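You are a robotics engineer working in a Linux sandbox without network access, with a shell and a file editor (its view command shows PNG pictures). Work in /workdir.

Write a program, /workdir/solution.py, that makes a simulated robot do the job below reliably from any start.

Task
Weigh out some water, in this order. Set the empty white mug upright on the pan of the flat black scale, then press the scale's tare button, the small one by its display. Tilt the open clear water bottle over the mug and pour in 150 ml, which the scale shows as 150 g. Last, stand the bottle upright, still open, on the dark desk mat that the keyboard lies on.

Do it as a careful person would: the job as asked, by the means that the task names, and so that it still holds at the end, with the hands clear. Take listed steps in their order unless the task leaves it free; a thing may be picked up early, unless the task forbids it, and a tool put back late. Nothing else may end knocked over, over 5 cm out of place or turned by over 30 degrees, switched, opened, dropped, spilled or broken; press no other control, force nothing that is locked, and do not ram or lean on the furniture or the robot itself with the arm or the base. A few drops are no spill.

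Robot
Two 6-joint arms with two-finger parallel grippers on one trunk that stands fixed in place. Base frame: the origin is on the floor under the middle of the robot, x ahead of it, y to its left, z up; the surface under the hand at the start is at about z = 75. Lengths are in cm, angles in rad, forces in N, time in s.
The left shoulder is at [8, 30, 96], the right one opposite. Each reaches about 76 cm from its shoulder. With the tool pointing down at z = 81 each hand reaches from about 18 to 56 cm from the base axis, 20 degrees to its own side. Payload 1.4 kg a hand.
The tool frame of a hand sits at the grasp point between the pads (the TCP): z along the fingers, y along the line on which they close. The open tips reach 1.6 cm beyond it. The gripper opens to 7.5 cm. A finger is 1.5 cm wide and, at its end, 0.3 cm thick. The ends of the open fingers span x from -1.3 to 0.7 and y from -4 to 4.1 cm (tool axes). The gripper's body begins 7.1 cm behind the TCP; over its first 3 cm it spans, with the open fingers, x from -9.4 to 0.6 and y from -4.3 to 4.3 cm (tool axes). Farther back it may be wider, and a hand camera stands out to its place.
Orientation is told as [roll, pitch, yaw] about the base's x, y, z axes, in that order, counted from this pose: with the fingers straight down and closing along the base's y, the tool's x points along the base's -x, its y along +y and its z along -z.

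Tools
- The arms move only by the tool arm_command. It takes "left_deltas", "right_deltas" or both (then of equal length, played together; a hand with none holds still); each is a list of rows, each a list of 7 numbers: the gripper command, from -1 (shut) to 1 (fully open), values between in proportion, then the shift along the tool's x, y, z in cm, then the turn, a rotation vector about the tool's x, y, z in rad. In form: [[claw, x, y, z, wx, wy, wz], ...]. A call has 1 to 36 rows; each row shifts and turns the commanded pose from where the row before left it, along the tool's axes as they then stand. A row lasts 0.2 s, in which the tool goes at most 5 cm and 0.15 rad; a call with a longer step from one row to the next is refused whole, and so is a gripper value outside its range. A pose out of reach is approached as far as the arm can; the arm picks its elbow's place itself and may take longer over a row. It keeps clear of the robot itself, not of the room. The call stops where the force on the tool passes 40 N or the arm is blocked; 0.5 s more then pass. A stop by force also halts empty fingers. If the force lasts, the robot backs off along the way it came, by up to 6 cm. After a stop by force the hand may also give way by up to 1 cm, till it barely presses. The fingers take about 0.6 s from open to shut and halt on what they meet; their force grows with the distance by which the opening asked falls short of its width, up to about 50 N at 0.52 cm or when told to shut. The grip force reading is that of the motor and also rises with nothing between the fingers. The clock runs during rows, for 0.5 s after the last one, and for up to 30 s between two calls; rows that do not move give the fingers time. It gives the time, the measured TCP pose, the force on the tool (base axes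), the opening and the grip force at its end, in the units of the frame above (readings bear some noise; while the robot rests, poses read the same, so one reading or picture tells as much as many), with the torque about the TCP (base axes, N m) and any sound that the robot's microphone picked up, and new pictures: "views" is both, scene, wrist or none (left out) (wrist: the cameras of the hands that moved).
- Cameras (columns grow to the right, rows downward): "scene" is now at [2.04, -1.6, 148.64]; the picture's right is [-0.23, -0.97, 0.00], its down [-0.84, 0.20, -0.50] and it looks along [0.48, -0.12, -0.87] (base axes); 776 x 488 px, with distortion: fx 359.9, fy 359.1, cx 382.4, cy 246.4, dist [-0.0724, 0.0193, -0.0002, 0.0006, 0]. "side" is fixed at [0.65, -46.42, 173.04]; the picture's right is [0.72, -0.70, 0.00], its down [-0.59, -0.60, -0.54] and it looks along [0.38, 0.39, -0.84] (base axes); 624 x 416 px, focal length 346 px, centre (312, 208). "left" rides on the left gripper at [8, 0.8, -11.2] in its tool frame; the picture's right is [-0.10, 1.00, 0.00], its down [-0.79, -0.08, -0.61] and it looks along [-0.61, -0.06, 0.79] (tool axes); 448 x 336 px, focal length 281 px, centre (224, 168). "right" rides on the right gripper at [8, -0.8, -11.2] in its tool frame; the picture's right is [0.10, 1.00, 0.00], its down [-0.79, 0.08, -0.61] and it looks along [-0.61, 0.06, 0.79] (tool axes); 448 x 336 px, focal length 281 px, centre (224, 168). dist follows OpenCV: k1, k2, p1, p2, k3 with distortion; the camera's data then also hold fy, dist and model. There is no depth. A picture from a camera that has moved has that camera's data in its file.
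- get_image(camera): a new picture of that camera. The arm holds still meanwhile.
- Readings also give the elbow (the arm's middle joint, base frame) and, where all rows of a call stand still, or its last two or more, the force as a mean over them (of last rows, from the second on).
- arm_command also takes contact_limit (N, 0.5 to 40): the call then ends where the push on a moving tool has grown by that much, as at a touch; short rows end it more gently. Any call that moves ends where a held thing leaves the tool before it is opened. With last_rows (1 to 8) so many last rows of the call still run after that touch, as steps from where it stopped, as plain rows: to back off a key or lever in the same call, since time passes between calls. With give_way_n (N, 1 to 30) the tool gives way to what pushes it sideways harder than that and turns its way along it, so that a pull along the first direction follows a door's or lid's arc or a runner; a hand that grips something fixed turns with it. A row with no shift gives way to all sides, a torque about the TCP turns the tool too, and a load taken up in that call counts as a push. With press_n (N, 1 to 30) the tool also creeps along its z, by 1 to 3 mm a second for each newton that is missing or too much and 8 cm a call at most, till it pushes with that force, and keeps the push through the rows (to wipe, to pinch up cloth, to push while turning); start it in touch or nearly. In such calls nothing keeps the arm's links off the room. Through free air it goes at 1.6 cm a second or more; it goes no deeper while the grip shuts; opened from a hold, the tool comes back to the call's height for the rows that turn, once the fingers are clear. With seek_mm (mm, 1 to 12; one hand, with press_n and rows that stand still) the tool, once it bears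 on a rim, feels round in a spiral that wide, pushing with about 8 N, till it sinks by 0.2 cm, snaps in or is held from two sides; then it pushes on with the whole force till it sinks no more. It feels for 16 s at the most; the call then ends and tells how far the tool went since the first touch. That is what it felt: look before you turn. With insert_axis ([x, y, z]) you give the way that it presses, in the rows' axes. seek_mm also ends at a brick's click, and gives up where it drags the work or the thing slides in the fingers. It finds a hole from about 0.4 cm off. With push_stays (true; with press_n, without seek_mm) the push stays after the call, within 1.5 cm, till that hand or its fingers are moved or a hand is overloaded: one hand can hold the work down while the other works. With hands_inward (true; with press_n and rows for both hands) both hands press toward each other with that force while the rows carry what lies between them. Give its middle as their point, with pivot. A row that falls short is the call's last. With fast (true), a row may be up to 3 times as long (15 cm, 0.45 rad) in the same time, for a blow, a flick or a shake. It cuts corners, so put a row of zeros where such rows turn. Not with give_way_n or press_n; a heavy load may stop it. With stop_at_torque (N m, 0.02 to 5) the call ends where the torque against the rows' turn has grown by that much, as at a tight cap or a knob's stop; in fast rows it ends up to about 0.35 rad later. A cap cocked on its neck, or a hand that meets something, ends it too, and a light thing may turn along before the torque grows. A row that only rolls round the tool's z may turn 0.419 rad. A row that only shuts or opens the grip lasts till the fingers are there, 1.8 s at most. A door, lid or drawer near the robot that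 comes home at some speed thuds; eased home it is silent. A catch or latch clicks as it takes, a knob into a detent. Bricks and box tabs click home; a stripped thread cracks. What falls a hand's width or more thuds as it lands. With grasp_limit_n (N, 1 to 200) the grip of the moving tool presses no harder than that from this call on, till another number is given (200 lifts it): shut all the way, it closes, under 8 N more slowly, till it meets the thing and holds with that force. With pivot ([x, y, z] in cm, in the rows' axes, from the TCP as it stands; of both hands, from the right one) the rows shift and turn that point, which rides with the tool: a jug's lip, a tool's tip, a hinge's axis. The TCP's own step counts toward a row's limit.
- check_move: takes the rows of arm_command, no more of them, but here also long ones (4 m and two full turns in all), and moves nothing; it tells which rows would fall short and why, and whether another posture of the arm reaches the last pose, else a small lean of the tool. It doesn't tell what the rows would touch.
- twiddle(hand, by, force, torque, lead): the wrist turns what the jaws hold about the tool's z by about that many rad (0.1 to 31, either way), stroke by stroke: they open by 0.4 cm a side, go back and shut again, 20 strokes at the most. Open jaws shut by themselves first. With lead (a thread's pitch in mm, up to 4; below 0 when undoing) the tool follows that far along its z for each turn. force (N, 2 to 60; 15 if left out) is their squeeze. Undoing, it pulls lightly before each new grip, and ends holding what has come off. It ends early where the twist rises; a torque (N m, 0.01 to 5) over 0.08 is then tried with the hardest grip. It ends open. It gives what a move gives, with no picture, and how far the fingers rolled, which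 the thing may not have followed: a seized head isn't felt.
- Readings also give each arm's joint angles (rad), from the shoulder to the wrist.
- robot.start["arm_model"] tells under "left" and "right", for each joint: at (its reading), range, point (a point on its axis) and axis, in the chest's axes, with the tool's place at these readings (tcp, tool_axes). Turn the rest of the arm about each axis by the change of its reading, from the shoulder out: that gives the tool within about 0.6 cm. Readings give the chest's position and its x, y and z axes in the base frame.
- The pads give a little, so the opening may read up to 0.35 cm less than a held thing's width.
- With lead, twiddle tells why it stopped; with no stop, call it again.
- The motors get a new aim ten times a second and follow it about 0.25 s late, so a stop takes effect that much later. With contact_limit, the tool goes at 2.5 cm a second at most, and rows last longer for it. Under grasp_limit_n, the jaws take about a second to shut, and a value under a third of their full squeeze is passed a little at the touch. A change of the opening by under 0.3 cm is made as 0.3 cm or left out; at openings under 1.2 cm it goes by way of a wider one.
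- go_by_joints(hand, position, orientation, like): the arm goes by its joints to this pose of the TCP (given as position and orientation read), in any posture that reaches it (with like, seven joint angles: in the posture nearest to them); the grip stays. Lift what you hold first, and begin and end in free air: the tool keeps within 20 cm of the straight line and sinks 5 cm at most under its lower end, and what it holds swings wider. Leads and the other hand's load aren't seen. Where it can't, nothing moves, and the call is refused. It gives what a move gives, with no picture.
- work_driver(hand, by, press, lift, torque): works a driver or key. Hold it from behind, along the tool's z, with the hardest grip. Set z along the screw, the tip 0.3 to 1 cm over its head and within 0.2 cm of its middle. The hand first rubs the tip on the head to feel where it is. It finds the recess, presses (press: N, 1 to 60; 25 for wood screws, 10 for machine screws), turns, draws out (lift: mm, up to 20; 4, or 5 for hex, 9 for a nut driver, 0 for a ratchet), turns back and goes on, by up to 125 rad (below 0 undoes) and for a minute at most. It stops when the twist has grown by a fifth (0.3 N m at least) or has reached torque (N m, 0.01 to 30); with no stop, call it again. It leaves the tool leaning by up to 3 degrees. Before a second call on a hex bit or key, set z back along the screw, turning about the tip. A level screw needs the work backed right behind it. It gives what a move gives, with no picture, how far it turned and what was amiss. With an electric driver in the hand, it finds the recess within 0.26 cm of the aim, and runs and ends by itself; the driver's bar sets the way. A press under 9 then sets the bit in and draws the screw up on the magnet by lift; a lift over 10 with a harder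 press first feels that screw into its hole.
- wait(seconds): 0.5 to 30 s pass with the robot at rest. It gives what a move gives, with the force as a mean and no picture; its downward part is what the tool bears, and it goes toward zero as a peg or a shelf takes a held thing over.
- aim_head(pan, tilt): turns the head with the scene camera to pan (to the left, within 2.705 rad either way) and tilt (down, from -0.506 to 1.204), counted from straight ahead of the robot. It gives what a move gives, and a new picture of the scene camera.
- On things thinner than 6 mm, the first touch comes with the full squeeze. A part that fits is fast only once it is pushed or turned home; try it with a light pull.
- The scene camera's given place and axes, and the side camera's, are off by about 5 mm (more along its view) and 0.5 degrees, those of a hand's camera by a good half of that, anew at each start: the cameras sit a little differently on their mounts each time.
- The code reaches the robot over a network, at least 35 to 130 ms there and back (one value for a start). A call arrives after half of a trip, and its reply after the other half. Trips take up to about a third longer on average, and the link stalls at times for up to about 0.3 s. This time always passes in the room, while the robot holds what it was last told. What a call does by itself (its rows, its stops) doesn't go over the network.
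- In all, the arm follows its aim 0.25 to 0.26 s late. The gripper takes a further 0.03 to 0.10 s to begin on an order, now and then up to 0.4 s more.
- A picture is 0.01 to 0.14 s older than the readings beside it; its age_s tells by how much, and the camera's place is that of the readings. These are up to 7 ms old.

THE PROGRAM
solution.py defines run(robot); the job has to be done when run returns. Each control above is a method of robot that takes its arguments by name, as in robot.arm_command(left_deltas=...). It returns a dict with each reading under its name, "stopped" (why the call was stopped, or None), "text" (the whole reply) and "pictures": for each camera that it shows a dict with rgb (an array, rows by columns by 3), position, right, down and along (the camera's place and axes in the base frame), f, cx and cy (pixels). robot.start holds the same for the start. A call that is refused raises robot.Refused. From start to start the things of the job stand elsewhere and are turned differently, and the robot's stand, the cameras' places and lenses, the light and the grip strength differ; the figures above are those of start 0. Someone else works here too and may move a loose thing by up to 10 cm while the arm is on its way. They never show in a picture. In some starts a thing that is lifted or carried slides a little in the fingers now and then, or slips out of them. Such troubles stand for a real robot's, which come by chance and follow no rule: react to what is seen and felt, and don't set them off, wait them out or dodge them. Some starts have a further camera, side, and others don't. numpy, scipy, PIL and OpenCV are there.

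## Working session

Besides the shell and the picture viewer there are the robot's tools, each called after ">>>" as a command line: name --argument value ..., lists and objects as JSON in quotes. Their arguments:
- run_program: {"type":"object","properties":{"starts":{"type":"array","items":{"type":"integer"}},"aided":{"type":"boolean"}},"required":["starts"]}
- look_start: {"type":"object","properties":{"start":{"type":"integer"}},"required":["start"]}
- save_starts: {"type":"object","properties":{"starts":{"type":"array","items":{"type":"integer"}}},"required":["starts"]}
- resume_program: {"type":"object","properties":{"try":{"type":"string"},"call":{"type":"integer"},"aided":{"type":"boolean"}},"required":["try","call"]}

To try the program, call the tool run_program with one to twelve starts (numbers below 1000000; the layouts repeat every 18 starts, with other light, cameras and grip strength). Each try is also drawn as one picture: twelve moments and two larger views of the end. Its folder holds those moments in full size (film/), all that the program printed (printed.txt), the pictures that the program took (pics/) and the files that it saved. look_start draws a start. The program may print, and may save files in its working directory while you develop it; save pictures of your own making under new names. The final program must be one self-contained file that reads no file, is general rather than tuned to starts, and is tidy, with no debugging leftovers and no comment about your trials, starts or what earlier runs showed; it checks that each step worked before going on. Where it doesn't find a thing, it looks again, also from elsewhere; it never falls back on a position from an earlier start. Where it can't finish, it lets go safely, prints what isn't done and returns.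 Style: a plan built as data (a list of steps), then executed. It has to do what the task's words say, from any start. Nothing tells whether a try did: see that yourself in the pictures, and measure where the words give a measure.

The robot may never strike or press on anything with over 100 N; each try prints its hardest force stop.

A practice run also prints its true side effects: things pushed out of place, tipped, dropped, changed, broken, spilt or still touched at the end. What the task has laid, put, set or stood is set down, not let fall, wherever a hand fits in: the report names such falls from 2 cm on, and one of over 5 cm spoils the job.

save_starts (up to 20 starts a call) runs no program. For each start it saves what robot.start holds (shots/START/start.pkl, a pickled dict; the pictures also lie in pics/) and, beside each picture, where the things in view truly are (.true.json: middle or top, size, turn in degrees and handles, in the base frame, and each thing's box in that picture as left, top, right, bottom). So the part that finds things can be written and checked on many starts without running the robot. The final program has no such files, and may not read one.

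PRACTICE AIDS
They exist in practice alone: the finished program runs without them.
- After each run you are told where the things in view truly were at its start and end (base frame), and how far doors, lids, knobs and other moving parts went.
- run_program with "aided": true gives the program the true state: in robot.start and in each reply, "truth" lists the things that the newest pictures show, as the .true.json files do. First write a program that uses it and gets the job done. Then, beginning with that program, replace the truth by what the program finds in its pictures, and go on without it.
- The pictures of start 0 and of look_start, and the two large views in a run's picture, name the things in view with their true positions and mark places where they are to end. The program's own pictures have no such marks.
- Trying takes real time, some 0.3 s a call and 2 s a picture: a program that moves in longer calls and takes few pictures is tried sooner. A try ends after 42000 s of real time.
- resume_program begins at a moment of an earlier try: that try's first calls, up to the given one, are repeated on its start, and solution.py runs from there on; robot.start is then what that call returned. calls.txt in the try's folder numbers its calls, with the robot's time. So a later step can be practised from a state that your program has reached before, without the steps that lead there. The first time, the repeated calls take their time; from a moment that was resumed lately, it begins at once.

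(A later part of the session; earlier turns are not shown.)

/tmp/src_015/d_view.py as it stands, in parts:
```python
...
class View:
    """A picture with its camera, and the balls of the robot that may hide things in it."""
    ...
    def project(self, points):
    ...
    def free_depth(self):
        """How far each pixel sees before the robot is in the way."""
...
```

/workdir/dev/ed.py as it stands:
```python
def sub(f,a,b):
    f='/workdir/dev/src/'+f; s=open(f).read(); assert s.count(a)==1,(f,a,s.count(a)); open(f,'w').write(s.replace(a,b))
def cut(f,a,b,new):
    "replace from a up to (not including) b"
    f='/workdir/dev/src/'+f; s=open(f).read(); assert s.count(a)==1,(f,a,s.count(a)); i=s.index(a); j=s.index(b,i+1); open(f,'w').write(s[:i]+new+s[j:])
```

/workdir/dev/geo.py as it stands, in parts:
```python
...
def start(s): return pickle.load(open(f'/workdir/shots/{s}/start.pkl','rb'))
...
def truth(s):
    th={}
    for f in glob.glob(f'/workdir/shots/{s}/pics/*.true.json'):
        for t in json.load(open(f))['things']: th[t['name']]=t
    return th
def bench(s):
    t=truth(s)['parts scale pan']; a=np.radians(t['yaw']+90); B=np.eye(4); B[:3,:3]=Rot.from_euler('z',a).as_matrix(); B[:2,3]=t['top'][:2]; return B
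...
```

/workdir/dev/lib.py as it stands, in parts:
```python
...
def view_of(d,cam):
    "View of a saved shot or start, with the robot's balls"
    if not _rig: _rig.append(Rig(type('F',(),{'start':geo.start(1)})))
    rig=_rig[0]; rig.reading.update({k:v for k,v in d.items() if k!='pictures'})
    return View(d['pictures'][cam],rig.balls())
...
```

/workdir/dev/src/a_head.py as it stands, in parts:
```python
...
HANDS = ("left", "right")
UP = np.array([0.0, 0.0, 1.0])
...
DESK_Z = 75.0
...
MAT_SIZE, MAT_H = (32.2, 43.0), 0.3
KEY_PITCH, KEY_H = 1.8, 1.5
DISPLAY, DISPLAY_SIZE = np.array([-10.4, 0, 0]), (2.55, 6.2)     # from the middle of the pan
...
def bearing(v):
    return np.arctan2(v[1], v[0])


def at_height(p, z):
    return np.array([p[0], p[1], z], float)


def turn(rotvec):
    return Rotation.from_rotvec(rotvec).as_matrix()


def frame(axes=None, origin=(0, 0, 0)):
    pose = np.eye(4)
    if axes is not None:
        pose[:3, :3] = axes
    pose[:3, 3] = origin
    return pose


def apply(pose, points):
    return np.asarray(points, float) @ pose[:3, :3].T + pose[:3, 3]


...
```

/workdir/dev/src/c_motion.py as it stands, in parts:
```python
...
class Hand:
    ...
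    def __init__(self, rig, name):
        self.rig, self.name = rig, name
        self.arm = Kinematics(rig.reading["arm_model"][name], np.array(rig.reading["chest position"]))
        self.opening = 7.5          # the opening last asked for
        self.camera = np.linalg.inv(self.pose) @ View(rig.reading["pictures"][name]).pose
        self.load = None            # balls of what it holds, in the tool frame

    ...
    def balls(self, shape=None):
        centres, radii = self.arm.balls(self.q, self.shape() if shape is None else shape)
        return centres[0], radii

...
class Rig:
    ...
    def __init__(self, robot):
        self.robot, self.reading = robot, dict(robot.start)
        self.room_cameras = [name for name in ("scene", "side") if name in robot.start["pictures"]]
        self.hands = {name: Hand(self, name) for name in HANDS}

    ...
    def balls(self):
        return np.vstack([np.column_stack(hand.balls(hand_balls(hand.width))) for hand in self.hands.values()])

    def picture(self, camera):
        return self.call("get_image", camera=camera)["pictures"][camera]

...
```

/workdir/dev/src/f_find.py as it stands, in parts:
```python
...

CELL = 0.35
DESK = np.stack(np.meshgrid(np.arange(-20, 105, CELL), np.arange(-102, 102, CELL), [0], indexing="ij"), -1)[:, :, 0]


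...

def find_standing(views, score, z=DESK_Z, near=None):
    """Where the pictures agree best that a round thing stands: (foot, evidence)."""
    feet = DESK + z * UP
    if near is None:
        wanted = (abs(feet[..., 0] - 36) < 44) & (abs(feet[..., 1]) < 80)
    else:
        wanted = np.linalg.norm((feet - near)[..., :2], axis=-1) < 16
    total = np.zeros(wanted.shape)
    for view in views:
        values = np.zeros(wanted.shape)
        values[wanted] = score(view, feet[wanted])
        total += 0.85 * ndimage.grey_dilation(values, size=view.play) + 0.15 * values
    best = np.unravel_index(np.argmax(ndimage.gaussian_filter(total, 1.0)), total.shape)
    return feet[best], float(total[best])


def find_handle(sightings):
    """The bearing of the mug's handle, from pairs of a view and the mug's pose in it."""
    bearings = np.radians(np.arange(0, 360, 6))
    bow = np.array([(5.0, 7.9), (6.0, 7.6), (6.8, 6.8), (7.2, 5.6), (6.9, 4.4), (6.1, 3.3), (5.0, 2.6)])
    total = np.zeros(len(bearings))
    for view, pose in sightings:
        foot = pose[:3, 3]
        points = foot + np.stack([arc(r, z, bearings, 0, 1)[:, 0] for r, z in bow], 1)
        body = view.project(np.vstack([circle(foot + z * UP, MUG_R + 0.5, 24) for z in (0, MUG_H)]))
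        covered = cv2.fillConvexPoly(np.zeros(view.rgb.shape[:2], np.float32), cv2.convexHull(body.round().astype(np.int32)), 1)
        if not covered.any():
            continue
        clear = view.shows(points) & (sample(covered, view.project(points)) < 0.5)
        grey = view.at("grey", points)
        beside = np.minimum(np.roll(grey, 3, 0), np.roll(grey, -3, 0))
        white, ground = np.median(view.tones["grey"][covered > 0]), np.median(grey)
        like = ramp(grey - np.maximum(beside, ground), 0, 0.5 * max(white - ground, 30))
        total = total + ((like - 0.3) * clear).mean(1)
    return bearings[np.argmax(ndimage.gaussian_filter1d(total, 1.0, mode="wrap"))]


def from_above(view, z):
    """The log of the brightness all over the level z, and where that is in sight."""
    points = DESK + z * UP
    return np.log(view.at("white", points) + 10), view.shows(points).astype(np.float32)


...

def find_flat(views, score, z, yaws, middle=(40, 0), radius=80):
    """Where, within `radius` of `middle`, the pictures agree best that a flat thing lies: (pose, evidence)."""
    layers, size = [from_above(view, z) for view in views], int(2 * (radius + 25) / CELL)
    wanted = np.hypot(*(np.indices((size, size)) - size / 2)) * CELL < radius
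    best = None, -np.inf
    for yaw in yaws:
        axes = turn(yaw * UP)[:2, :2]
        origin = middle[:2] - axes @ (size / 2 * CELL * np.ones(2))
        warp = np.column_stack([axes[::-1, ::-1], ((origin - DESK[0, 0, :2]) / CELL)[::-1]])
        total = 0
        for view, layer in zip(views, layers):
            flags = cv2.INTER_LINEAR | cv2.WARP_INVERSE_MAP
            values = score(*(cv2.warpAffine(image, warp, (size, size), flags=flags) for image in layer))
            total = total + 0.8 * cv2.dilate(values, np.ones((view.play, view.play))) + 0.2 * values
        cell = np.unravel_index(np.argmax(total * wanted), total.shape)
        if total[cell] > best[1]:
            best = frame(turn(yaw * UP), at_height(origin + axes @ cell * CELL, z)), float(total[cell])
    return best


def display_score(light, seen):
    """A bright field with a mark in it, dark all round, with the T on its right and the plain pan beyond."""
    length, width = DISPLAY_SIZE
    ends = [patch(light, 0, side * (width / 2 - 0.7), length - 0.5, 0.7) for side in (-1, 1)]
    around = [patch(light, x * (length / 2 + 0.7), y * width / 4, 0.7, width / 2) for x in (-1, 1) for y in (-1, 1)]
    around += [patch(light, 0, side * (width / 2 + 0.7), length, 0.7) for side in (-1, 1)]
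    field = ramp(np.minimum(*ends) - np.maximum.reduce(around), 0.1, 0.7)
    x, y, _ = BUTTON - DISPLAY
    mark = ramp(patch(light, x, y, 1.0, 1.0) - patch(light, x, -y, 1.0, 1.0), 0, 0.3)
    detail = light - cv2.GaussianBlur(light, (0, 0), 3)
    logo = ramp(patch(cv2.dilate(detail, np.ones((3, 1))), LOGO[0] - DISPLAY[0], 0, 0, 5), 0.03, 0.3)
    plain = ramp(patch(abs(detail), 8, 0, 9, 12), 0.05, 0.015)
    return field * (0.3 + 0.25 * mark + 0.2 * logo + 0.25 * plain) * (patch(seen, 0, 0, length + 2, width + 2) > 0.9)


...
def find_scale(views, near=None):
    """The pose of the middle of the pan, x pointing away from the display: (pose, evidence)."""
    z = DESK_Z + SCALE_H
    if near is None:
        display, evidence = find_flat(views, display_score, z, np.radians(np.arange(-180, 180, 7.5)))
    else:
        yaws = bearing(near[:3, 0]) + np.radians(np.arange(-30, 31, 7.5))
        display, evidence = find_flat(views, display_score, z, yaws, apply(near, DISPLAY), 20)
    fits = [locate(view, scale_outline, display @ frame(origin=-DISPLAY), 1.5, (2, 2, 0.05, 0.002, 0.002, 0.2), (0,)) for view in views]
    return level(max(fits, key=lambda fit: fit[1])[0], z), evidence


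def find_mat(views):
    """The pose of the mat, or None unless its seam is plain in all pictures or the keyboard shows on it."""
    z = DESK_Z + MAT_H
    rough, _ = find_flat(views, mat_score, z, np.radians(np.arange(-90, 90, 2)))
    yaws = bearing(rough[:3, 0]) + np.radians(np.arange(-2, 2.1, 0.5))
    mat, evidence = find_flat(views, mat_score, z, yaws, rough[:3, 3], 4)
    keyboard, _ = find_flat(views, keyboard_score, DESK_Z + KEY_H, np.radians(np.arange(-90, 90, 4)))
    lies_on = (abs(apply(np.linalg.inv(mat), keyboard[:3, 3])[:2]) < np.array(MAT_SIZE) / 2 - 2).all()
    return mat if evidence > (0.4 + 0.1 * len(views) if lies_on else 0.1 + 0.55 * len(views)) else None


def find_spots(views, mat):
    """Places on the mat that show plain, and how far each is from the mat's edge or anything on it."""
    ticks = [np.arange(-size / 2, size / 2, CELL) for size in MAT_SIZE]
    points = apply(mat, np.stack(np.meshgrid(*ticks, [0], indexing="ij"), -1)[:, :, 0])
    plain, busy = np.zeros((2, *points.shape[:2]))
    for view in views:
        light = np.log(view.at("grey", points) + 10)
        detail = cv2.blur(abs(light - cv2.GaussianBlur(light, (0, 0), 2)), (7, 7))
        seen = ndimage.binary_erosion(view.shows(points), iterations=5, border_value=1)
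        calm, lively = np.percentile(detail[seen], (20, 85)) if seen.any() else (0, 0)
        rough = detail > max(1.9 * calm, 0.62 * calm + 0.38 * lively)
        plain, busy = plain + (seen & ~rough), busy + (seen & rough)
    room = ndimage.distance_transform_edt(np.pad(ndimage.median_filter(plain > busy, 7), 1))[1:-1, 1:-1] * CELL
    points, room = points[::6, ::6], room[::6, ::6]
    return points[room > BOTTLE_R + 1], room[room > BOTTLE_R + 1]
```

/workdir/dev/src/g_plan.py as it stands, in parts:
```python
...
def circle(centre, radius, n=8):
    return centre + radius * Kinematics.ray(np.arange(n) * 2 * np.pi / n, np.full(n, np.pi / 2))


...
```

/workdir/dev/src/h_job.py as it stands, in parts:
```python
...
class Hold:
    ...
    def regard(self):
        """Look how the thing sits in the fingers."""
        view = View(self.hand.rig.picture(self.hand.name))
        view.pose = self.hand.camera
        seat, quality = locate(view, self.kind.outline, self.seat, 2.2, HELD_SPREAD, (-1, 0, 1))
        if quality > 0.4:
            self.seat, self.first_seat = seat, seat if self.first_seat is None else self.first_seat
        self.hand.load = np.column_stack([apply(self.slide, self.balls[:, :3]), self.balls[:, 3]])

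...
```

```bash
cd /workdir/dev; cat src/a_head.py; cat src/d_view.py; cat lib.py | head -50; ls ../runs | tail -30; df -h /workdir | tail -1
```

```text
"""Weigh out 150 g of water: mug onto the scale, tare, pour, bottle onto the desk mat.

Lengths are in cm and angles in rad.  Poses are 4 x 4 matrices in the robot's base frame.
"""
import itertools
from collections.abc import Callable
from contextlib import suppress
from dataclasses import dataclass, field
from functools import cache, cached_property

import cv2
import numpy as np
from scipy import ndimage
from scipy.interpolate import CubicSpline
from scipy.spatial.transform import Rotation

TARGET_G = 150
HANDS = ("left", "right")
UP = np.array([0.0, 0.0, 1.0])

# Sizes of the things of the job.
DESK_Z = 75.0
MUG_R, MUG_H = 3.9, 9.5
BOTTLE_R, BOTTLE_H = 3.2, 21.3
BOTTLE_SIDE = ((0, 13.6, 19.3, BOTTLE_H), (BOTTLE_R, BOTTLE_R, 1.3, 1.3))     # heights and radii
LABEL_R, LABEL = 3.05, (6.0, 11.05)         # the bottle's label, with its lower and upper edge
RING_R, RING_H = 1.38, 19.9                 # the yellow ring round its neck
SCALE_H = 1.8
MAT_SIZE, MAT_H = (32.2, 43.0), 0.3
KEY_PITCH, KEY_H = 1.8, 1.5
DISPLAY, DISPLAY_SIZE = np.array([-10.4, 0, 0]), (2.55, 6.2)     # from the middle of the pan
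BUTTON, LOGO = np.array([-10.4, -5.5, 0.3]), np.array([7.2, 0, 0])


class Trouble(Exception):
    """A step did not work."""


# ---------------------------------------------------------------- geometry

def unit(v):
    v = np.asarray(v, float)
    return v / np.linalg.norm(v, axis=-1, keepdims=True)


def wrap(angle):
    return (angle + np.pi) % (2 * np.pi) - np.pi


def heading(angle):
    return np.array([np.cos(angle), np.sin(angle), 0.0])


def bearing(v):
    return np.arctan2(v[1], v[0])


def at_height(p, z):
    return np.array([p[0], p[1], z], float)


def turn(rotvec):
    return Rotation.from_rotvec(rotvec).as_matrix()


def frame(axes=None, origin=(0, 0, 0)):
    pose = np.eye(4)
    if axes is not None:
        pose[:3, :3] = axes
    pose[:3, 3] = origin
    return pose


def apply(pose, points):
    return np.asarray(points, float) @ pose[:3, :3].T + pose[:3, 3]


def shifted(pose, shift):
    return frame(origin=shift) @ pose


def level(pose, z=None):
    """The pose set upright, at height z if that is given."""
    return frame(turn(bearing(pose[:3, 0]) * UP), at_height(pose[:3, 3], pose[2, 3] if z is None else z))


def tool_axes(yaw, dip):
    """Fingers that point to `yaw`, `dip` below the horizon, and close level."""
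    z = np.cos(dip) * heading(yaw) - np.sin(dip) * UP
    y = heading(yaw + np.pi / 2)
    return np.column_stack([np.cross(y, z), y, z])


def tool_pose(axes, point, target):
    """The pose with these axes that has `point` (tool frame) at `target`."""
    return frame(axes, np.asarray(target, float) - axes @ np.asarray(point, float))


def difference(a, b):
    """Shift and rotation vector that lead from pose a to pose b, in a's axes."""
    step = np.linalg.inv(a) @ b
    return step[:3, 3], Rotation.from_matrix(step[:3, :3]).as_rotvec()


def between(a, b, cm=1.5, rad=0.08):
    """Poses on the straight way from a (left out) to b."""
    shift, rot = difference(a, b)
    n = max(1, int(np.ceil(max(np.linalg.norm(shift) / cm, np.linalg.norm(rot) / rad))))
    return [a @ frame(turn(rot * k / n), shift * k / n) for k in range(1, n + 1)]


# ---------------------------------------------------------------- pictures

class View:
    """A picture with its camera, and the balls of the robot that may hide things in it."""

    def __init__(self, picture, balls=(), play=5):
        self.play = play            # over how many cells of the desk the camera may err
        self.rgb, self.balls = np.ascontiguousarray(picture["rgb"]), np.reshape(balls, (-1, 4))
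        self.pose = frame(np.column_stack([picture[k] for k in ("right", "down", "along")]), picture["position"])
        self.focal = np.array([picture["f"], picture.get("fy", picture["f"])])
        self.centre = np.array([picture["cx"], picture["cy"]]) - 0.5
        self.dist = np.array(picture.get("dist", np.zeros(5)), float)

    @property
    def eye(self):
        return self.pose[:3, 3]

    def depth(self, points):
        return (np.asarray(points, float) - self.eye) @ self.pose[:3, 2]

    def project(self, points):
        local = (np.asarray(points, float) - self.eye) @ self.pose[:3, :3]
        x, y = np.moveaxis(local[..., :2] / np.maximum(local[..., 2:], 1e-3), -1, 0)
        k1, k2, p1, p2, _ = self.dist
        r2 = np.minimum(x * x + y * y, 3)
        gain = 1 + k1 * r2 + k2 * r2 * r2
        bent = [x * gain + 2 * p1 * x * y + p2 * (r2 + 2 * x * x), y * gain + p1 * (r2 + 2 * y * y) + 2 * p2 * x * y]
        return np.stack(bent, -1) * self.focal + self.centre

    @cached_property
    def tones(self):
        """Brightness, as it is and against the surroundings, and how green and how yellow each pixel is."""
        red, green, blue = cv2.split(cv2.GaussianBlur(self.rgb.astype(np.float32), (0, 0), 0.7))
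        grey = (red + green + blue) / 3
        return {"grey": grey, "light": grey / (cv2.GaussianBlur(grey, (0, 0), 7) + 12),
                "white": np.minimum(np.minimum(red, green), blue),
                "green": (green - np.maximum(red, blue)) / (grey + 25),
                "yellow": (np.minimum(red, green) - blue) / (grey + 25)}

    @cached_property
    def free_depth(self):
        """How far each pixel sees before the robot is in the way."""
        image = np.full(self.rgb.shape[:2], 1e3, np.float32)
        depths, pixels = self.depth(self.balls[:, :3]), self.project(self.balls[:, :3])
        for k in np.argsort(-depths):
            if depths[k] > 2 * self.balls[k, 3]:
                radius = self.focal[0] * self.balls[k, 3] / depths[k]
                cv2.circle(image, tuple(map(int, pixels[k])), int(radius) + 1, float(depths[k]), -1)
        image[:2], image[-2:], image[:, :2], image[:, -2:] = 0, 0, 0, 0
        return image

    def inside(self, pixels):
        return ((pixels >= 0) & (pixels < self.rgb.shape[1::-1])).all(-1)

    def shows(self, points, pixels=None):
        depth = self.depth(points)
        pixels = self.project(points) if pixels is None else pixels
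        return (depth > 2) & (sample(self.free_depth, pixels, cv2.INTER_NEAREST) > depth)

    def at(self, tone, points):
        return sample(self.tones[tone], self.project(points))


def sample(image, pixels, how=cv2.INTER_LINEAR):
    """The values of an image at an array of pixels."""
    flat = np.clip(pixels, -1e4, 1e4).astype(np.float32).reshape(-1, 2)
    rows = np.resize(flat, (len(flat) // 1024 + 1, 1024, 2))
    values = cv2.remap(image, rows, None, how, borderMode=cv2.BORDER_REPLICATE)
    return values.reshape(-1)[:len(flat)].reshape(pixels.shape[:-1])
import glob as _g
for _f in sorted(_g.glob('/workdir/dev/src/*.py')): exec(compile(open(_f).read(),_f,'exec'))
import geo
np.set_printoptions(precision=2,suppress=True,linewidth=200)
import pickle, glob, os, sys, time
def shots(run,cam=None):
    out=[]
    for f in sorted(glob.glob(f'/workdir/runs/{run}*/shot_*.pkl')):
        d=pickle.load(open(f,'rb')); d['file']=f
        if cam is None or cam in d['pictures']: out.append(d)
    return out
def tile(ims,cols,out='m1.png'):
    ims=[np.dstack([i]*3) if i.ndim==2 else i for i in ims]
    h=max(i.shape[0] for i in ims); w=max(i.shape[1] for i in ims); rows=(len(ims)+cols-1)//cols
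    M=np.zeros((rows*h,cols*w,3),np.uint8)
    for k,i in enumerate(ims): M[k//cols*h:k//cols*h+i.shape[0],k%cols*w:k%cols*w+i.shape[1]]=i
    cv2.imwrite('/workdir/dev/'+out,M[...,::-1])
def plane(view,o,a,b,ra,rb,k,grid=True,gamma=.7):
    A,B=np.meshgrid(np.arange(*ra,1/k),np.arange(*rb,1/k)); im=cv2.remap(view.rgb,view.project(np.array(o)+A[...,None]*a+B[...,None]*b).astype(np.float32),None,cv2.INTER_CUBIC)
    im=(255*(im/255.)**gamma).astype(np.uint8)
    if grid:
        for i in range(int(np.ceil(ra[0])),int(ra[1])+1):
            for j in range(int(np.ceil(rb[0])),int(rb[1])+1):
                cv2.circle(im,(int(round((i-ra[0])*k)),int(round((j-rb[0])*k))),2 if i%5==0 and j%5==0 else 0,(255,0,0) if i or j else (0,255,0),-1)
    return im

_rig=[]
def view_of(d,cam):
    "View of a saved shot or start, with the robot's balls"
    if not _rig: _rig.append(Rig(type('F',(),{'start':geo.start(1)})))
    rig=_rig[0]; rig.reading.update({k:v for k,v in d.items() if k!='pictures'})
    return View(d['pictures'][cam],rig.balls())
def layout(s):
    T=geo.truth(s); t=T['parts scale pan']; scale=frame(turn(UP*np.radians(t['yaw']+90)),t['top'])
    def c(n): return at_height(T[n]['centre'],75) if n in T else None
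    return scale,(Mug(c('mug')-1.9*heading(np.radians(T['mug']['yaw'])),np.radians(T['mug']['yaw'])) if 'mug' in T else None),c('water bottle')
def overlay(view,outline,pose,k=2,box=None,gamma=.75):
    im=cv2.resize((255*(view.rgb/255.)**gamma).astype(np.uint8),None,fx=k,fy=k,interpolation=cv2.INTER_CUBIC); U=[]
    for o,P in zip(*((outline,pose) if isinstance(outline,list) else ([outline],[pose]))):
        for l in o(apply(np.linalg.inv(P),view.eye)):
            X=apply(P,l.points); u=view.project(X); U.append(u)
            for p,s in zip((u+.5)*k-.5,view.shows(X)): cv2.circle(im,(int(round(p[0])),int(round(p[1]))),1,(255,0,0) if s else (0,0,255),-1)
    if box:
        c=(np.vstack(U).min(0)+np.vstack(U).max(0))/2*k; im=cv2.getRectSubPix(im,box,(float(round(c[0])+.5),float(round(c[1])+.5)))
    return im

def tp(d,n):
    for t in d.get('truth',[]):
        if t['name']==n: return t
def shot(run,n): return pickle.load(open(glob.glob(f'/workdir/runs/{run}*/shot_{n:03d}_*.pkl')[0],'rb'))
010_start5
010_start6
011_start0
012_start0
012_start11
012_start2
012_start7
012_start8
012_start9
013_start11
014_start11
014_start12
014_start13
014_start14
014_start15
014_start16
014_start17
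015_start37
015_start39
015_start40
015_start41
015_start42
015_start46
016_start46
016_start64
016_start82
017_start1000
017_start1001
017_start64
017_start82
/dev/vda        252G  4.9G   77G   6% /
```

```bash
cd /workdir/dev; cat > p1.py <<'EOF'
from ed import *
cut('f_find.py','def find_flat(','def display_score','''def find_flat(views, score, z, yaws, middle=(40, 0), radius=80):
    """Places within `radius` of `middle` where the pictures show a flat thing, the best first: (pose, evidence)."""
    layers, size = [from_above(view, z) for view in views], int(2 * (radius + 25) / CELL)
    wanted = np.hypot(*(np.indices((size, size)) - size / 2)) * CELL < radius
    found = []
    for yaw in yaws:
        axes = turn(yaw * UP)[:2, :2]
        origin = middle[:2] - axes @ (size / 2 * CELL * np.ones(2))
        warp = np.column_stack([axes[::-1, ::-1], ((origin - DESK[0, 0, :2]) / CELL)[::-1]])
        total = np.zeros((size, size), np.float32)
        for view, layer in zip(views, layers):
            flags = cv2.INTER_LINEAR | cv2.WARP_INVERSE_MAP
            values = score(*(cv2.warpAffine(image, warp, (size, size), flags=flags) for image in layer))
            total += wanted * (0.8 * cv2.dilate(values, np.ones((view.play, view.play))) + 0.2 * values)
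        for _ in range(2):
            _, evidence, _, pixel = cv2.minMaxLoc(total)
            found.append((frame(turn(yaw * UP), at_height(origin + axes @ pixel[::-1] * CELL, z)), evidence))
            cv2.circle(total, pixel, round(ELSEWHERE / CELL), 0, -1)
    return sorted(found, key=lambda place: -place[1])


''')
sub('f_find.py','CELL = 0.35\n','CELL = 0.35\nELSEWHERE = 25.0            # from this far apart on, two places are rivals\n')
sub('f_find.py','np.radians(np.arange(-180, 180, 7.5)))\n','np.radians(np.arange(-180, 180, 7.5)))[0]\n')
sub('f_find.py','apply(near, DISPLAY), 20)\n','apply(near, DISPLAY), 20)[0]\n')
cut('f_find.py','def find_mat(','def find_spots','''def find_mat(views):
    """The pose of the mat, or None unless its seam stands out from all rivals, the keyboard counting in its favour."""
    z = DESK_Z + MAT_H
    (mat, evidence), *others = find_flat(views, mat_score, z, np.radians(np.arange(-90, 90, 2)))
    rival = max([0.1] + [value for pose, value in others if np.linalg.norm((pose - mat)[:3, 3]) > ELSEWHERE])
    keyboards = find_flat(views, keyboard_score, DESK_Z + KEY_H, np.radians(np.arange(-90, 90, 4)))
    inner = np.array(MAT_SIZE) / 2 - 2
    on_mat = max([0] + [value for pose, value in keyboards if (abs(np.linalg.solve(mat, pose)[:2, 3]) < inner).all()])
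    DBG[:] = evidence / len(views), evidence / rival, on_mat / max(keyboards[0][1], 0.1), on_mat / len(views), mat[:3, 3]
    if evidence / rival + 0.3 * on_mat / max(keyboards[0][1], 0.1) < 1.45:
        return None
    yaws = bearing(mat[:3, 0]) + np.radians(np.arange(-2, 2.1, 0.5))
    return find_flat(views, mat_score, z, yaws, mat[:3, 3], 4)[0][0]


DBG = []


''')
EOF
cat ed.py; python p1.py
cat > t36.py <<'EOF'
from lib import *
def sets():
  for r in sorted(glob.glob('/workdir/runs/01[4-7]_*')):
    run=os.path.basename(r); s=int(run.split('start')[1])
    if run in('015_start46',): continue
    fs=sorted(glob.glob(r+'/shot_*.pkl'))[:2]; S=[pickle.load(open(f,'rb')) for f in fs]
    yield run,s,[view_of(d,c) for d in S for c in d['pictures'] if c not in HANDS]
def hide(v,s):
    B=geo.bench(s%18); w=View.__new__(View); w.__dict__.update(v.__dict__); fd=v.free_depth.copy()
    P=apply(B,np.array([(21.1+i*19,42+j*24,75.3) for i,j in((1,1),(1,-1),(-1,-1),(-1,1))]))
    cv2.fillConvexPoly(fd,v.project(P).round().astype(np.int32),0); w.__dict__['free_depth']=fd; return w
for run,s,V in list(sets())[int(sys.argv[1])::2]:
  T=geo.truth(s%18)['desk mat']['centre']; out=[]
  for W in (V,V[:1],[hide(v,s) for v in V],[hide(V[0],s)]):
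    m=find_mat(W); out.append(f'{"Y" if m is not None else "n"} {np.linalg.norm(DBG[4][:2]-T[:2]):3.0f}cm e{DBG[0]:.2f} r{DBG[1]:.2f} k{DBG[2]:.2f}/{DBG[3]:.2f}')
  print(run[4:].ljust(10),len(V),*out,sep=' | ',flush=True)
EOF
(python t36.py 0 > o0.txt 2>&1 &  python t36.py 1 > o1.txt 2>&1; wait); cat o0.txt o1.txt
```

```text
def sub(f,a,b):
    f='/workdir/dev/src/'+f; s=open(f).read(); assert s.count(a)==1,(f,a,s.count(a)); open(f,'w').write(s.replace(a,b))
def cut(f,a,b,new):
    "replace from a up to (not including) b"
    f='/workdir/dev/src/'+f; s=open(f).read(); assert s.count(a)==1,(f,a,s.count(a)); i=s.index(a); j=s.index(b,i+1); open(f,'w').write(s[:i]+new+s[j:])
start11    | 2 | Y   0cm e0.75 r1.74 k1.00/0.81 | Y   1cm e0.68 r1.62 k1.00/0.68 | n  38cm e0.35 r1.04 k0.00/0.00 | n  42cm e0.39 r1.02 k0.36/0.17
start13    | 2 | Y   1cm e0.59 r1.70 k1.00/0.56 | Y   1cm e0.60 r1.16 k1.00/0.79 | n  44cm e0.35 r1.16 k0.47/0.09 | Y  25cm e0.44 r1.23 k0.80/0.27
start15    | 2 | Y   1cm e0.75 r2.29 k1.00/0.54 | Y   1cm e0.66 r1.91 k1.00/0.51 | n  74cm e0.28 r1.04 k0.28/0.04 | n  73cm e0.35 r1.16 k0.81/0.14
start17    | 2 | Y   1cm e0.74 r2.05 k1.00/0.66 | Y   1cm e0.66 r1.53 k1.00/0.50 | n  39cm e0.31 r1.01 k0.00/0.00 | n  79cm e0.43 r1.09 k0.16/0.06
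start39    | 2 | Y   0cm e0.73 r1.81 k1.00/0.66 | Y   0cm e0.74 r1.79 k1.00/0.77 | n  43cm e0.39 r1.11 k0.00/0.00 | n  79cm e0.38 r1.01 k0.37/0.21
start41    | 2 | Y   0cm e0.76 r1.98 k1.00/0.89 | Y   1cm e0.76 r1.59 k1.00/1.00 | Y  38cm e0.38 r1.33 k1.00/0.23 | n  22cm e0.39 r1.03 k0.65/0.07
start46    | 2 | Y   0cm e0.63 r2.21 k1.00/0.47 | Y   1cm e0.46 r1.24 k1.00/0.43 | n  17cm e0.29 r1.02 k0.00/0.00 | n  61cm e0.37 r1.05 k1.00/0.13
start82    | 2 | n   1cm e0.43 r1.28 k0.40/0.15 | n  62cm e0.41 r1.18 k0.14/0.10 | n  62cm e0.34 r1.09 k0.15/0.06 | n  62cm e0.41 r1.18 k0.14/0.10
start1001  | 1 | Y   1cm e0.69 r1.52 k1.00/0.89 | Y   1cm e0.69 r1.52 k1.00/0.89 | n  24cm e0.43 r1.00 k0.25/0.14 | n  24cm e0.43 r1.00 k0.25/0.14
start82    | 2 | n   1cm e0.43 r1.27 k0.40/0.15 | n  62cm e0.41 r1.17 k0.14/0.10 | n  62cm e0.34 r1.10 k0.14/0.05 | n  62cm e0.41 r1.17 k0.14/0.10
start12    | 2 | Y   1cm e0.65 r1.79 k1.00/0.79 | Y   2cm e0.66 r1.54 k1.00/0.76 | n  38cm e0.27 r1.05 k0.02/0.00 | n  15cm e0.37 r1.03 k0.35/0.07
start14    | 2 | Y   1cm e0.69 r2.04 k1.00/0.73 | Y   1cm e0.69 r1.59 k1.00/0.74 | n  44cm e0.33 r1.20 k0.00/0.00 | n  44cm e0.36 r1.00 k0.00/0.00
start16    | 2 | Y   1cm e0.65 r1.68 k1.00/1.00 | Y   2cm e0.63 r1.33 k1.00/1.00 | n  27cm e0.27 r1.01 k0.53/0.05 | n 112cm e0.43 r1.03 k0.00/0.00
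start37    | 2 | Y   1cm e0.67 r1.61 k1.00/0.86 | Y   1cm e0.76 r1.65 k1.00/1.00 | n  25cm e0.32 r1.12 k0.41/0.06 | n  26cm e0.43 r1.23 k0.57/0.11
start40    | 2 | Y   1cm e0.72 r2.07 k1.00/0.43 | Y   1cm e0.73 r1.51 k1.00/0.86 | n  22cm e0.33 r1.15 k0.53/0.15 | n  21cm e0.40 r1.11 k0.47/0.10
start42    | 2 | Y   0cm e0.67 r1.86 k1.00/0.68 | Y   1cm e0.65 r1.40 k1.00/1.00 | n  48cm e0.29 r1.04 k1.00/0.14 | n  76cm e0.39 r1.02 k0.25/0.07
start64    | 2 | Y   0cm e0.72 r2.45 k1.00/0.36 | Y   0cm e0.53 r1.44 k0.14/0.09 | n  43cm e0.29 r1.14 k0.00/0.00 | n  46cm e0.38 r1.08 k0.12/0.07
start1000  | 2 | Y   0cm e0.51 r1.35 k0.73/0.49 | n   0cm e0.51 r1.34 k0.00/0.00 | n  86cm e0.38 r1.08 k0.08/0.05 | n  86cm e0.38 r1.07 k0.10/0.06
start64    | 2 | Y   0cm e0.72 r2.45 k1.00/0.36 | Y   0cm e0.53 r1.44 k0.14/0.09 | n  43cm e0.29 r1.14 k0.00/0.00 | n  46cm e0.38 r1.08 k0.12/0.07
```

```bash
cd /workdir/dev; grep -n "FOUND\|find_" ../runs/017_start82/log.txt | cut -c1-150 | head -40; ls ../runs/017_start82/shot_* | head -30 | xargs -n1 basename | tr '\n' ' '; echo; grep -n "FOUND\|find_" ../runs/017_start1000/log.txt | cut -c1-150 | head -44;  ls ../runs/017_start1000/shot_* | head -30 | xargs -n1 basename | tr '\n' ' '; sed -n '/class Rig/,$p' src/c_motion.py
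```

```text
5:    find_flat display_score 2 [32.33 24.5  76.8 ] 1.7
6:    find_flat mat_score 2 [27.99 73.49 75.3 ] 0.86
7:    find_flat mat_score 2 [27.74 73.5  75.3 ] 0.89
8:    find_flat keyboard_score 2 [43.39 -9.59 76.5 ] 0.77
9:    find_standing bottle_score 2 [17.45 51.65 75.  ] 1.0
10:    find_standing mug_score 2 [54.55  7.9  75.  ] 1.62
11:FOUND missing ['mat'] scale (array([40.43, 31.52, 76.8 ]), 44) mug Mug(foot=array([54.55,  7.9 , 75.  ]), handle=np.float64(2.0943951023931953)) bo
14:    find_flat display_score 4 [32.33 24.5  76.8 ] 3.55
15:    find_flat mat_score 4 [27.99 73.49 75.3 ] 1.73
16:    find_flat mat_score 4 [27.74 73.5  75.3 ] 1.76
17:    find_flat keyboard_score 4 [42.64 -9.36 76.5 ] 1.57
18:    find_standing bottle_score 4 [17.45 51.65 75.  ] 1.9
19:    find_standing mug_score 4 [54.55  7.9  75.  ] 3.1
20:FOUND missing ['mat'] scale (array([40.4 , 31.55, 76.8 ]), 44) mug Mug(foot=array([54.55,  7.9 , 75.  ]), handle=np.float64(2.0943951023931953)) bo
23:    find_flat display_score 6 [32.33 24.5  76.8 ] 4.54
24:    find_flat mat_score 6 [27.99 73.49 75.3 ] 2.77
25:    find_flat mat_score 6 [27.74 73.5  75.3 ] 2.79
26:    find_flat keyboard_score 6 [42.64 -9.36 76.5 ] 2.29
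27:    find_standing bottle_score 6 [76.25 43.95 75.  ] 2.32
28:    find_standing mug_score 6 [54.55  7.9  75.  ] 4.61
29:FOUND missing ['mat'] scale (array([40.4 , 31.55, 76.8 ]), 44) mug Mug(foot=array([54.55,  7.9 , 75.  ]), handle=np.float64(2.0943951023931953)) bo
37:    find_flat display_score 10 [32.33 24.5  76.8 ] 4.54
42:    find_flat mat_score 10 [27.99 73.49 75.3 ] 3.27
43:    find_flat mat_score 10 [27.74 73.5  75.3 ] 3.3
44:    find_flat keyboard_score 10 [42.64 -9.36 76.5 ] 2.29
45:    find_standing bottle_score 10 [76.25 43.95 75.  ] 2.32
46:    find_standing mug_score 10 [54.2  7.9 75. ] 5.57
47:FOUND missing ['mat'] scale (array([40.4 , 31.55, 76.8 ]), 44) mug Mug(foot=array([54.2,  7.9, 75. ]), handle=np.float64(2.199114857512855)) bottle
53:    find_flat display_score 14 [32.33 24.5  76.8 ] 4.54
62:    find_flat mat_score 14 [27.99 73.49 75.3 ] 3.27
63:    find_flat mat_score 14 [27.74 73.5  75.3 ] 3.3
64:    find_flat keyboard_score 14 [42.38 -8.62 76.5 ] 2.31
65:    find_standing bottle_score 14 [76.25 43.95 75.  ] 2.32
66:    find_standing mug_score 14 [54.2  7.9 75. ] 6.12
67:FOUND missing ['mat'] scale (array([40.4 , 31.55, 76.8 ]), 44) mug Mug(foot=array([54.2,  7.9, 75. ]), handle=np.float64(2.0943951023931953)) bottl
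71:    find_flat display_score 2 [32.33 24.5  76.8 ] 1.71
72:    find_flat mat_score 2 [27.99 73.49 75.3 ] 0.85
73:    find_flat mat_score 2 [27.74 73.5  75.3 ] 0.88
74:    find_flat keyboard_score 2 [43.39 -9.59 76.5 ] 0.76
75:    find_standing bottle_score 2 [17.45 51.65 75.  ] 1.05
shot_005_scene.pkl shot_006_side.pkl shot_009_scene.pkl shot_010_side.pkl shot_013_scene.pkl shot_014_side.pkl shot_018_left.pkl shot_020_left.pkl shot_022_left.pkl shot_024_left.pkl shot_027_right.pkl shot_029_right.pkl shot_031_right.pkl shot_033_right.pkl shot_037_scene.pkl shot_038_side.pkl shot_041_scene.pkl shot_042_side.pkl shot_045_scene.pkl shot_046_side.pkl shot_050_left.pkl shot_052_left.pkl shot_054_left.pkl shot_056_left.pkl shot_059_right.pkl shot_061_right.pkl shot_063_right.pkl shot_065_right.pkl shot_069_scene.pkl shot_070_side.pkl 
5:    find_flat display_score 1 [31.83 23.51 76.8 ] 1.0
6:    find_flat mat_score 1 [27.68 72.27 75.3 ] 0.51
7:    find_flat mat_score 1 [27.93 72.25 75.3 ] 0.52
8:    find_flat keyboard_score 1 [41.86 -7.15 76.5 ] 0.63
9:    find_standing bottle_score 1 [16.75 50.6  75.  ] 0.22
10:    find_standing mug_score 1 [53.85  7.2  75.  ] 0.79
11:FOUND missing ['mat', 'bottle'] scale (array([39.27, 30.96, 76.8 ]), 45) mug Mug(foot=array([53.85,  7.2 , 75.  ]), handle=np.float64(2.09439510239
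14:    find_flat display_score 2 [31.83 23.51 76.8 ] 2.0
15:    find_flat mat_score 2 [27.68 72.27 75.3 ] 1.03
16:    find_flat mat_score 2 [27.93 72.25 75.3 ] 1.05
17:    find_flat keyboard_score 2 [42.11 -7.39 76.5 ] 1.34
18:    find_standing bottle_score 2 [16.75 50.95 75.  ] 1.01
19:    find_standing mug_score 2 [53.85  7.2  75.  ] 1.58
20:FOUND missing ['mat'] scale (array([39.27, 30.96, 76.8 ]), 45) mug Mug(foot=array([53.85,  7.2 , 75.  ]), handle=np.float64(2.0943951023931953)) bo
23:    find_flat display_score 3 [31.83 23.51 76.8 ] 2.9
24:    find_flat mat_score 3 [27.68 72.27 75.3 ] 1.6
25:    find_flat mat_score 3 [27.93 72.25 75.3 ] 1.62
26:    find_flat keyboard_score 3 [41.86 -7.15 76.5 ] 2.05
27:    find_standing bottle_score 3 [16.75 50.95 75.  ] 1.01
28:    find_standing mug_score 3 [53.85  7.2  75.  ] 2.38
29:FOUND missing ['mat'] scale (array([39.27, 30.96, 76.8 ]), 45) mug Mug(foot=array([53.85,  7.2 , 75.  ]), handle=np.float64(2.0943951023931953)) bo
37:    find_flat display_score 7 [31.83 23.51 76.8 ] 2.9
42:    find_flat mat_score 7 [27.91 72.01 75.3 ] 2.27
43:    find_flat mat_score 7 [27.67 72.02 75.3 ] 2.27
44:    find_flat keyboard_score 7 [20.68 77.46 76.5 ] 2.33
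45:    find_standing bottle_score 7 [16.75 50.95 75.  ] 1.01
46:    find_standing mug_score 7 [53.85  7.55 75.  ] 3.15
47:FOUND missing ['bottle'] scale (array([39.27, 30.96, 76.8 ]), 45) mug Mug(foot=array([53.85,  7.55, 75.  ]), handle=np.float64(2.199114857512855)) 
53:    find_flat display_score 11 [31.83 23.51 76.8 ] 2.9
62:    find_flat mat_score 11 [27.91 72.01 75.3 ] 2.27
63:    find_flat mat_score 11 [27.67 72.02 75.3 ] 2.27
64:    find_flat keyboard_score 11 [20.68 77.46 76.5 ] 2.33
65:    find_standing bottle_score 11 [16.75 50.95 75.  ] 1.01
66:    find_standing mug_score 11 [53.85  7.55 75.  ] 3.82
67:FOUND missing ['bottle'] scale (array([39.27, 30.96, 76.8 ]), 45) mug Mug(foot=array([53.85,  7.55, 75.  ]), handle=np.float64(2.0943951023931953))
71:    find_flat display_score 1 [31.83 23.51 76.8 ] 1.0
72:    find_flat mat_score 1 [27.68 72.27 75.3 ] 0.5
73:    find_flat mat_score 1 [27.93 72.25 75.3 ] 0.51
74:    find_flat keyboard_score 1 [42.36 -7.63 76.5 ] 0.62
75:    find_standing bottle_score 1 [66.8 36.6 75. ] 0.14
76:    find_standing mug_score 1 [53.85  7.2  75.  ] 0.79
77:FOUND missing ['bottle'] scale (array([39.27, 30.95, 76.8 ]), 45) mug Mug(foot=array([53.85,  7.2 , 75.  ]), handle=np.float64(2.0943951023931953))
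80:    find_flat display_score 2 [31.83 23.51 76.8 ] 2.0
81:    find_flat mat_score 2 [27.68 72.27 75.3 ] 1.03
shot_005_scene.pkl shot_008_scene.pkl shot_011_scene.pkl shot_015_left.pkl shot_017_left.pkl shot_019_left.pkl shot_021_left.pkl shot_024_right.pkl shot_026_right.pkl shot_028_right.pkl shot_030_right.pkl shot_034_scene.pkl shot_037_scene.pkl shot_039_left.pkl shot_044_scene.pkl shot_047_scene.pkl shot_049_left.pkl shot_054_left.pkl shot_057_left.pkl shot_060_left.pkl shot_063_left.pkl shot_070_scene.pkl shot_073_scene.pkl shot_075_left.pkl shot_077_left.pkl shot_080_left.pkl shot_083_left.pkl shot_086_left.pkl shot_091_left.pkl shot_092_scene.pkl class Rig:
    """The robot with its latest readings."""

    def __init__(self, robot):
        self.robot, self.reading = robot, dict(robot.start)
        self.room_cameras = [name for name in ("scene", "side") if name in robot.start["pictures"]]
        self.hands = {name: Hand(self, name) for name in HANDS}

    def call(self, tool, **arguments):
        try:
            reply = getattr(self.robot, tool)(**arguments)
        except self.robot.Refused as refusal:
            raise Trouble(f"{tool} was refused: {refusal}") from refusal
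        self.reading.update(reply)
        return reply

    def wait(self, seconds):
        self.call("wait", seconds=seconds)

    def balls(self):
        return np.vstack([np.column_stack(hand.balls(hand_balls(hand.width))) for hand in self.hands.values()])

    def picture(self, camera):
        return self.call("get_image", camera=camera)["pictures"][camera]

    def look(self, camera):
        return View(self.picture(camera), self.balls(), 13 if camera in HANDS else 5)

    def look_round(self):
        return [self.look(camera) for camera in self.room_cameras]
```

```bash
cd /workdir/dev; cat > p2.py <<'EOF'
from ed import *
sub('d_view.py','''    def __init__(self, picture, balls=(), play=5):
        self.play = play            # over how many cells of the desk the camera may err
''','''    def __init__(self, camera, picture, balls=()):
        self.camera = camera
        self.play = 13 if camera in HANDS else 5            # over how many cells of the desk the camera may err
''')
sub('c_motion.py','View(self.picture(camera), self.balls(), 13 if camera in HANDS else 5)','View(camera, self.picture(camera), self.balls())')
sub('h_job.py','View(self.hand.rig.picture(self.hand.name))','View(self.hand.name, self.hand.rig.picture(self.hand.name))')
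cut('f_find.py','def find_standing(','def find_handle','''def pooled(views, scores):
    """The pictures' scores added up over the cameras, each camera with its best, and with some play."""
    best = {}
    for view, values in zip(views, scores):
        values = 0.82 * cv2.dilate(values, np.ones((view.play, view.play))) + 0.18 * values
        best[view.camera] = np.maximum(best.get(view.camera, 0), values)
    return sum(best.values())


def find_standing(views, score, z=DESK_Z, near=None):
    """Where the pictures agree best that a round thing stands: (foot, evidence)."""
    feet = DESK + z * UP
    if near is None:
        wanted = (abs(feet[..., 0] - 36) < 44) & (abs(feet[..., 1]) < 80)
    else:
        wanted = np.linalg.norm((feet - near)[..., :2], axis=-1) < 16
    scores = np.zeros((len(views), *wanted.shape))
    scores[:, wanted] = [score(view, feet[wanted]) for view in views]
    total = pooled(views, scores)
    best = np.unravel_index(np.argmax(ndimage.gaussian_filter(total, 1.0)), total.shape)
    return feet[best], float(total[best])


''')
cut('f_find.py','        total = np.zeros((size, size), np.float32)','        for _ in range(2):','''        turned = ([cv2.warpAffine(image, warp, (size, size), flags=flags) for image in layer] for layer in layers)
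        total = wanted * pooled(views, (score(*layer) for layer in turned))
''')
sub('f_find.py','    found = []\n    for yaw in yaws:','    found, flags = [], cv2.INTER_LINEAR | cv2.WARP_INVERSE_MAP\n    for yaw in yaws:')
sub('f_find.py','DBG[:] = evidence / len(views), evidence / rival, on_mat / max(keyboards[0][1], 0.1), on_mat / len(views), mat[:3, 3]','n = len({v.camera for v in views}); DBG[:] = evidence / n, evidence / rival, on_mat / max(keyboards[0][1], 0.1), on_mat / n, mat[:3, 3]')
EOF
python p2.py; grep -n "View(" *.py src/*.py | grep -v "^t[0-9]\|^p[0-9]" | cut -c1-170
sed -i "s/return View(d\['pictures'\]\[cam\],rig.balls())/return View(cam,d['pictures'][cam],rig.balls())/" lib.py
cat > t37.py <<'EOF'
from lib import *
run,batches=(('017_start82',(2,4,6,10,14)),('017_start1000',(1,2,3,7,11)))[int(sys.argv[1])]
fs=sorted(glob.glob(f'/workdir/runs/{run}/shot_*.pkl'))[:14]; S=[pickle.load(open(f,'rb')) for f in fs]
print([k for k in S[0] if 'head' in k])
V=[view_of(d,c) for d in S for c in list(d['pictures'])[-1:]]
V=[view_of(d,os.path.basename(f)[9:-4]) for d,f in zip(S,fs)]
T=geo.truth(10)['desk mat']['centre']
for n in batches:
    W=V[:n]; t=time.process_time(); m=find_mat(W)
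    print(run,n,f'{"Y" if m is not None else "n"} {np.linalg.norm(DBG[4][:2]-T[:2]):3.0f}cm e{DBG[0]:.2f} r{DBG[1]:.2f} k{DBG[2]:.2f}/{DBG[3]:.2f}',find_standing(W,bottle_score),find_standing(W,mug_score),round(find_scale(W)[1],2),round(time.process_time()-t),flush=True)
EOF
(python t37.py 0 > o0.txt 2>&1 &  python t37.py 1 > o1.txt 2>&1; wait); cat o0.txt o1.txt
```

```text
lib.py:32:    return View(d['pictures'][cam],rig.balls())
src/c_motion.py:95:        self.camera = np.linalg.inv(self.pose) @ View(rig.reading["pictures"][name]).pose
src/c_motion.py:236:        return View(camera, self.picture(camera), self.balls())
src/h_job.py:203:        view = View(self.hand.name, self.hand.rig.picture(self.hand.name))
[]
Traceback (most recent call last):
  File "/workdir/dev/t37.py", line 5, in <module>
    V=[view_of(d,c) for d in S for c in list(d['pictures'])[-1:]]
       ~~~~~~~^^^^^
  File "/workdir/dev/lib.py", line 30, in view_of
    if not _rig: _rig.append(Rig(type('F',(),{'start':geo.start(1)})))
                             ~~~^^^^^^^^^^^^^^^^^^^^^^^^^^^^^^^^^^^^^
  File "/workdir/dev/src/c_motion.py", line 216, in __init__
    self.hands = {name: Hand(self, name) for name in HANDS}
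                        ~~~~^^^^^^^^^^^^
  File "/workdir/dev/src/c_motion.py", line 95, in __init__
    self.camera = np.linalg.inv(self.pose) @ View(rig.reading["pictures"][name]).pose
                                             ~~~~^^^^^^^^^^^^^^^^^^^^^^^^^^^^^^^
TypeError: View.__init__() missing 1 required positional argument: 'picture'
[]
Traceback (most recent call last):
  File "/workdir/dev/t37.py", line 5, in <module>
    V=[view_of(d,c) for d in S for c in list(d['pictures'])[-1:]]
       ~~~~~~~^^^^^
  File "/workdir/dev/lib.py", line 30, in view_of
    if not _rig: _rig.append(Rig(type('F',(),{'start':geo.start(1)})))
                             ~~~^^^^^^^^^^^^^^^^^^^^^^^^^^^^^^^^^^^^^
  File "/workdir/dev/src/c_motion.py", line 216, in __init__
    self.hands = {name: Hand(self, name) for name in HANDS}
                        ~~~~^^^^^^^^^^^^
  File "/workdir/dev/src/c_motion.py", line 95, in __init__
    self.camera = np.linalg.inv(self.pose) @ View(rig.reading["pictures"][name]).pose
                                             ~~~~^^^^^^^^^^^^^^^^^^^^^^^^^^^^^^^
TypeError: View.__init__() missing 1 required positional argument: 'picture'
```

```bash
cd /workdir/dev; python - <<'EOF'
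from ed import *
sub('c_motion.py','View(rig.reading["pictures"][name])','View(name, rig.reading["pictures"][name])')
EOF
(python t37.py 0 > o0.txt 2>&1 &  python t37.py 1 > o1.txt 2>&1; wait); cat o0.txt o1.txt; python - <<'EOF'
import sys; sys.path.insert(0,'/workdir/dev')
import geo
for s in range(18):
    d=geo.start(s); print(s,[ (k,d[k]) for k in d if 'head' in k], list(d['pictures']), d['pictures']['scene']['position'])
EOF
```

```text
[]
017_start82 2 n   1cm e0.43 r1.27 k0.40/0.15 (array([17.45, 51.65, 75.  ]), 0.9896166941804916) (array([54.55,  7.9 , 75.  ]), 1.615511135801977) 1.71 6
017_start82 4 Y   1cm e0.53 r1.55 k0.98/0.40 (array([17.45, 51.65, 75.  ]), 1.2305885012767521) (array([54.55,  7.9 , 75.  ]), 1.6158848204320793) 1.86 12
017_start82 6 Y   1cm e0.54 r1.55 k1.00/0.40 (array([17.45, 51.65, 75.  ]), 1.3241178177735384) (array([54.55,  7.9 , 75.  ]), 1.6161426628268494) 1.86 17
017_start82 10 Y   1cm e0.48 r1.61 k1.00/0.45 (array([17.45, 51.65, 75.  ]), 1.3241178177735384) (array([54.55,  7.9 , 75.  ]), 2.1750814383370534) 1.86 25
017_start82 14 Y   1cm e0.36 r1.48 k1.00/0.34 (array([17.45, 51.65, 75.  ]), 1.3241178177735384) (array([54.2,  7.9, 75. ]), 2.6609099501006455) 1.86 36
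[]
017_start1000 1 n   0cm e0.51 r1.34 k0.00/0.00 (array([16.75, 50.6 , 75.  ]), 0.2209079684248773) (array([53.85,  7.2 , 75.  ]), 0.7931149541115274) 1.0 3
017_start1000 2 Y   4cm e0.53 r1.39 k1.00/0.98 (array([16.75, 50.95, 75.  ]), 0.823485505339478) (array([53.85,  7.2 , 75.  ]), 0.7931149541115274) 1.0 5
017_start1000 3 Y   0cm e0.57 r1.43 k1.00/0.98 (array([16.75, 50.95, 75.  ]), 0.823485505339478) (array([53.85,  7.2 , 75.  ]), 0.7931149541115274) 1.0 8
017_start1000 7 Y   0cm e0.50 r1.71 k1.00/0.73 (array([16.75, 50.95, 75.  ]), 0.823485505339478) (array([53.85,  7.2 , 75.  ]), 1.3399305500886878) 1.0 18
017_start1000 11 Y   0cm e0.33 r1.36 k1.00/0.49 (array([16.75, 50.95, 75.  ]), 0.823485505339478) (array([53.5,  7.2, 75. ]), 1.9307500980922152) 1.0 27
0 [('head pan, tilt', [-0.236, 1.049])] ['scene', 'right', 'left', 'side'] [  2.04  -1.6  148.64]
1 [] ['scene', 'right', 'left', 'side'] [ 60.09  37.14 181.93]
2 [] ['scene', 'right', 'left', 'side'] [ 57.96  38.52 187.08]
3 [] ['scene', 'right', 'left', 'side'] [101.51 -47.09 155.69]
4 [] ['scene', 'right', 'left', 'side'] [ 61.03  -1.98 185.53]
5 [] ['scene', 'right', 'left', 'side'] [ 45.07  30.84 184.08]
6 [] ['scene', 'right', 'left', 'side'] [ 46.34   9.21 183.09]
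7 [] ['scene', 'right', 'left', 'side'] [ 75.79  11.76 180.74]
8 [] ['scene', 'right', 'left', 'side'] [ 20.49   6.91 222.18]
9 [] ['scene', 'right', 'left', 'side'] [ 64.11  -8.69 181.08]
10 [] ['scene', 'right', 'left', 'side'] [ 21.9    0.51 197.75]
11 [] ['scene', 'right', 'left', 'side'] [ 42.13   7.62 230.14]
12 [] ['scene', 'right', 'left', 'side'] [ 47.17   2.33 197.71]
13 [] ['scene', 'right', 'left', 'side'] [ 34.07  22.73 183.17]
14 [] ['scene', 'right', 'left', 'side'] [ 46.47  21.83 190.62]
15 [] ['scene', 'right', 'left', 'side'] [ 45.71   4.84 197.36]
16 [] ['scene', 'right', 'left', 'side'] [ 24.47  11.29 193.87]
17 [] ['scene', 'right', 'left', 'side'] [ 58.41  36.12 190.34]
```

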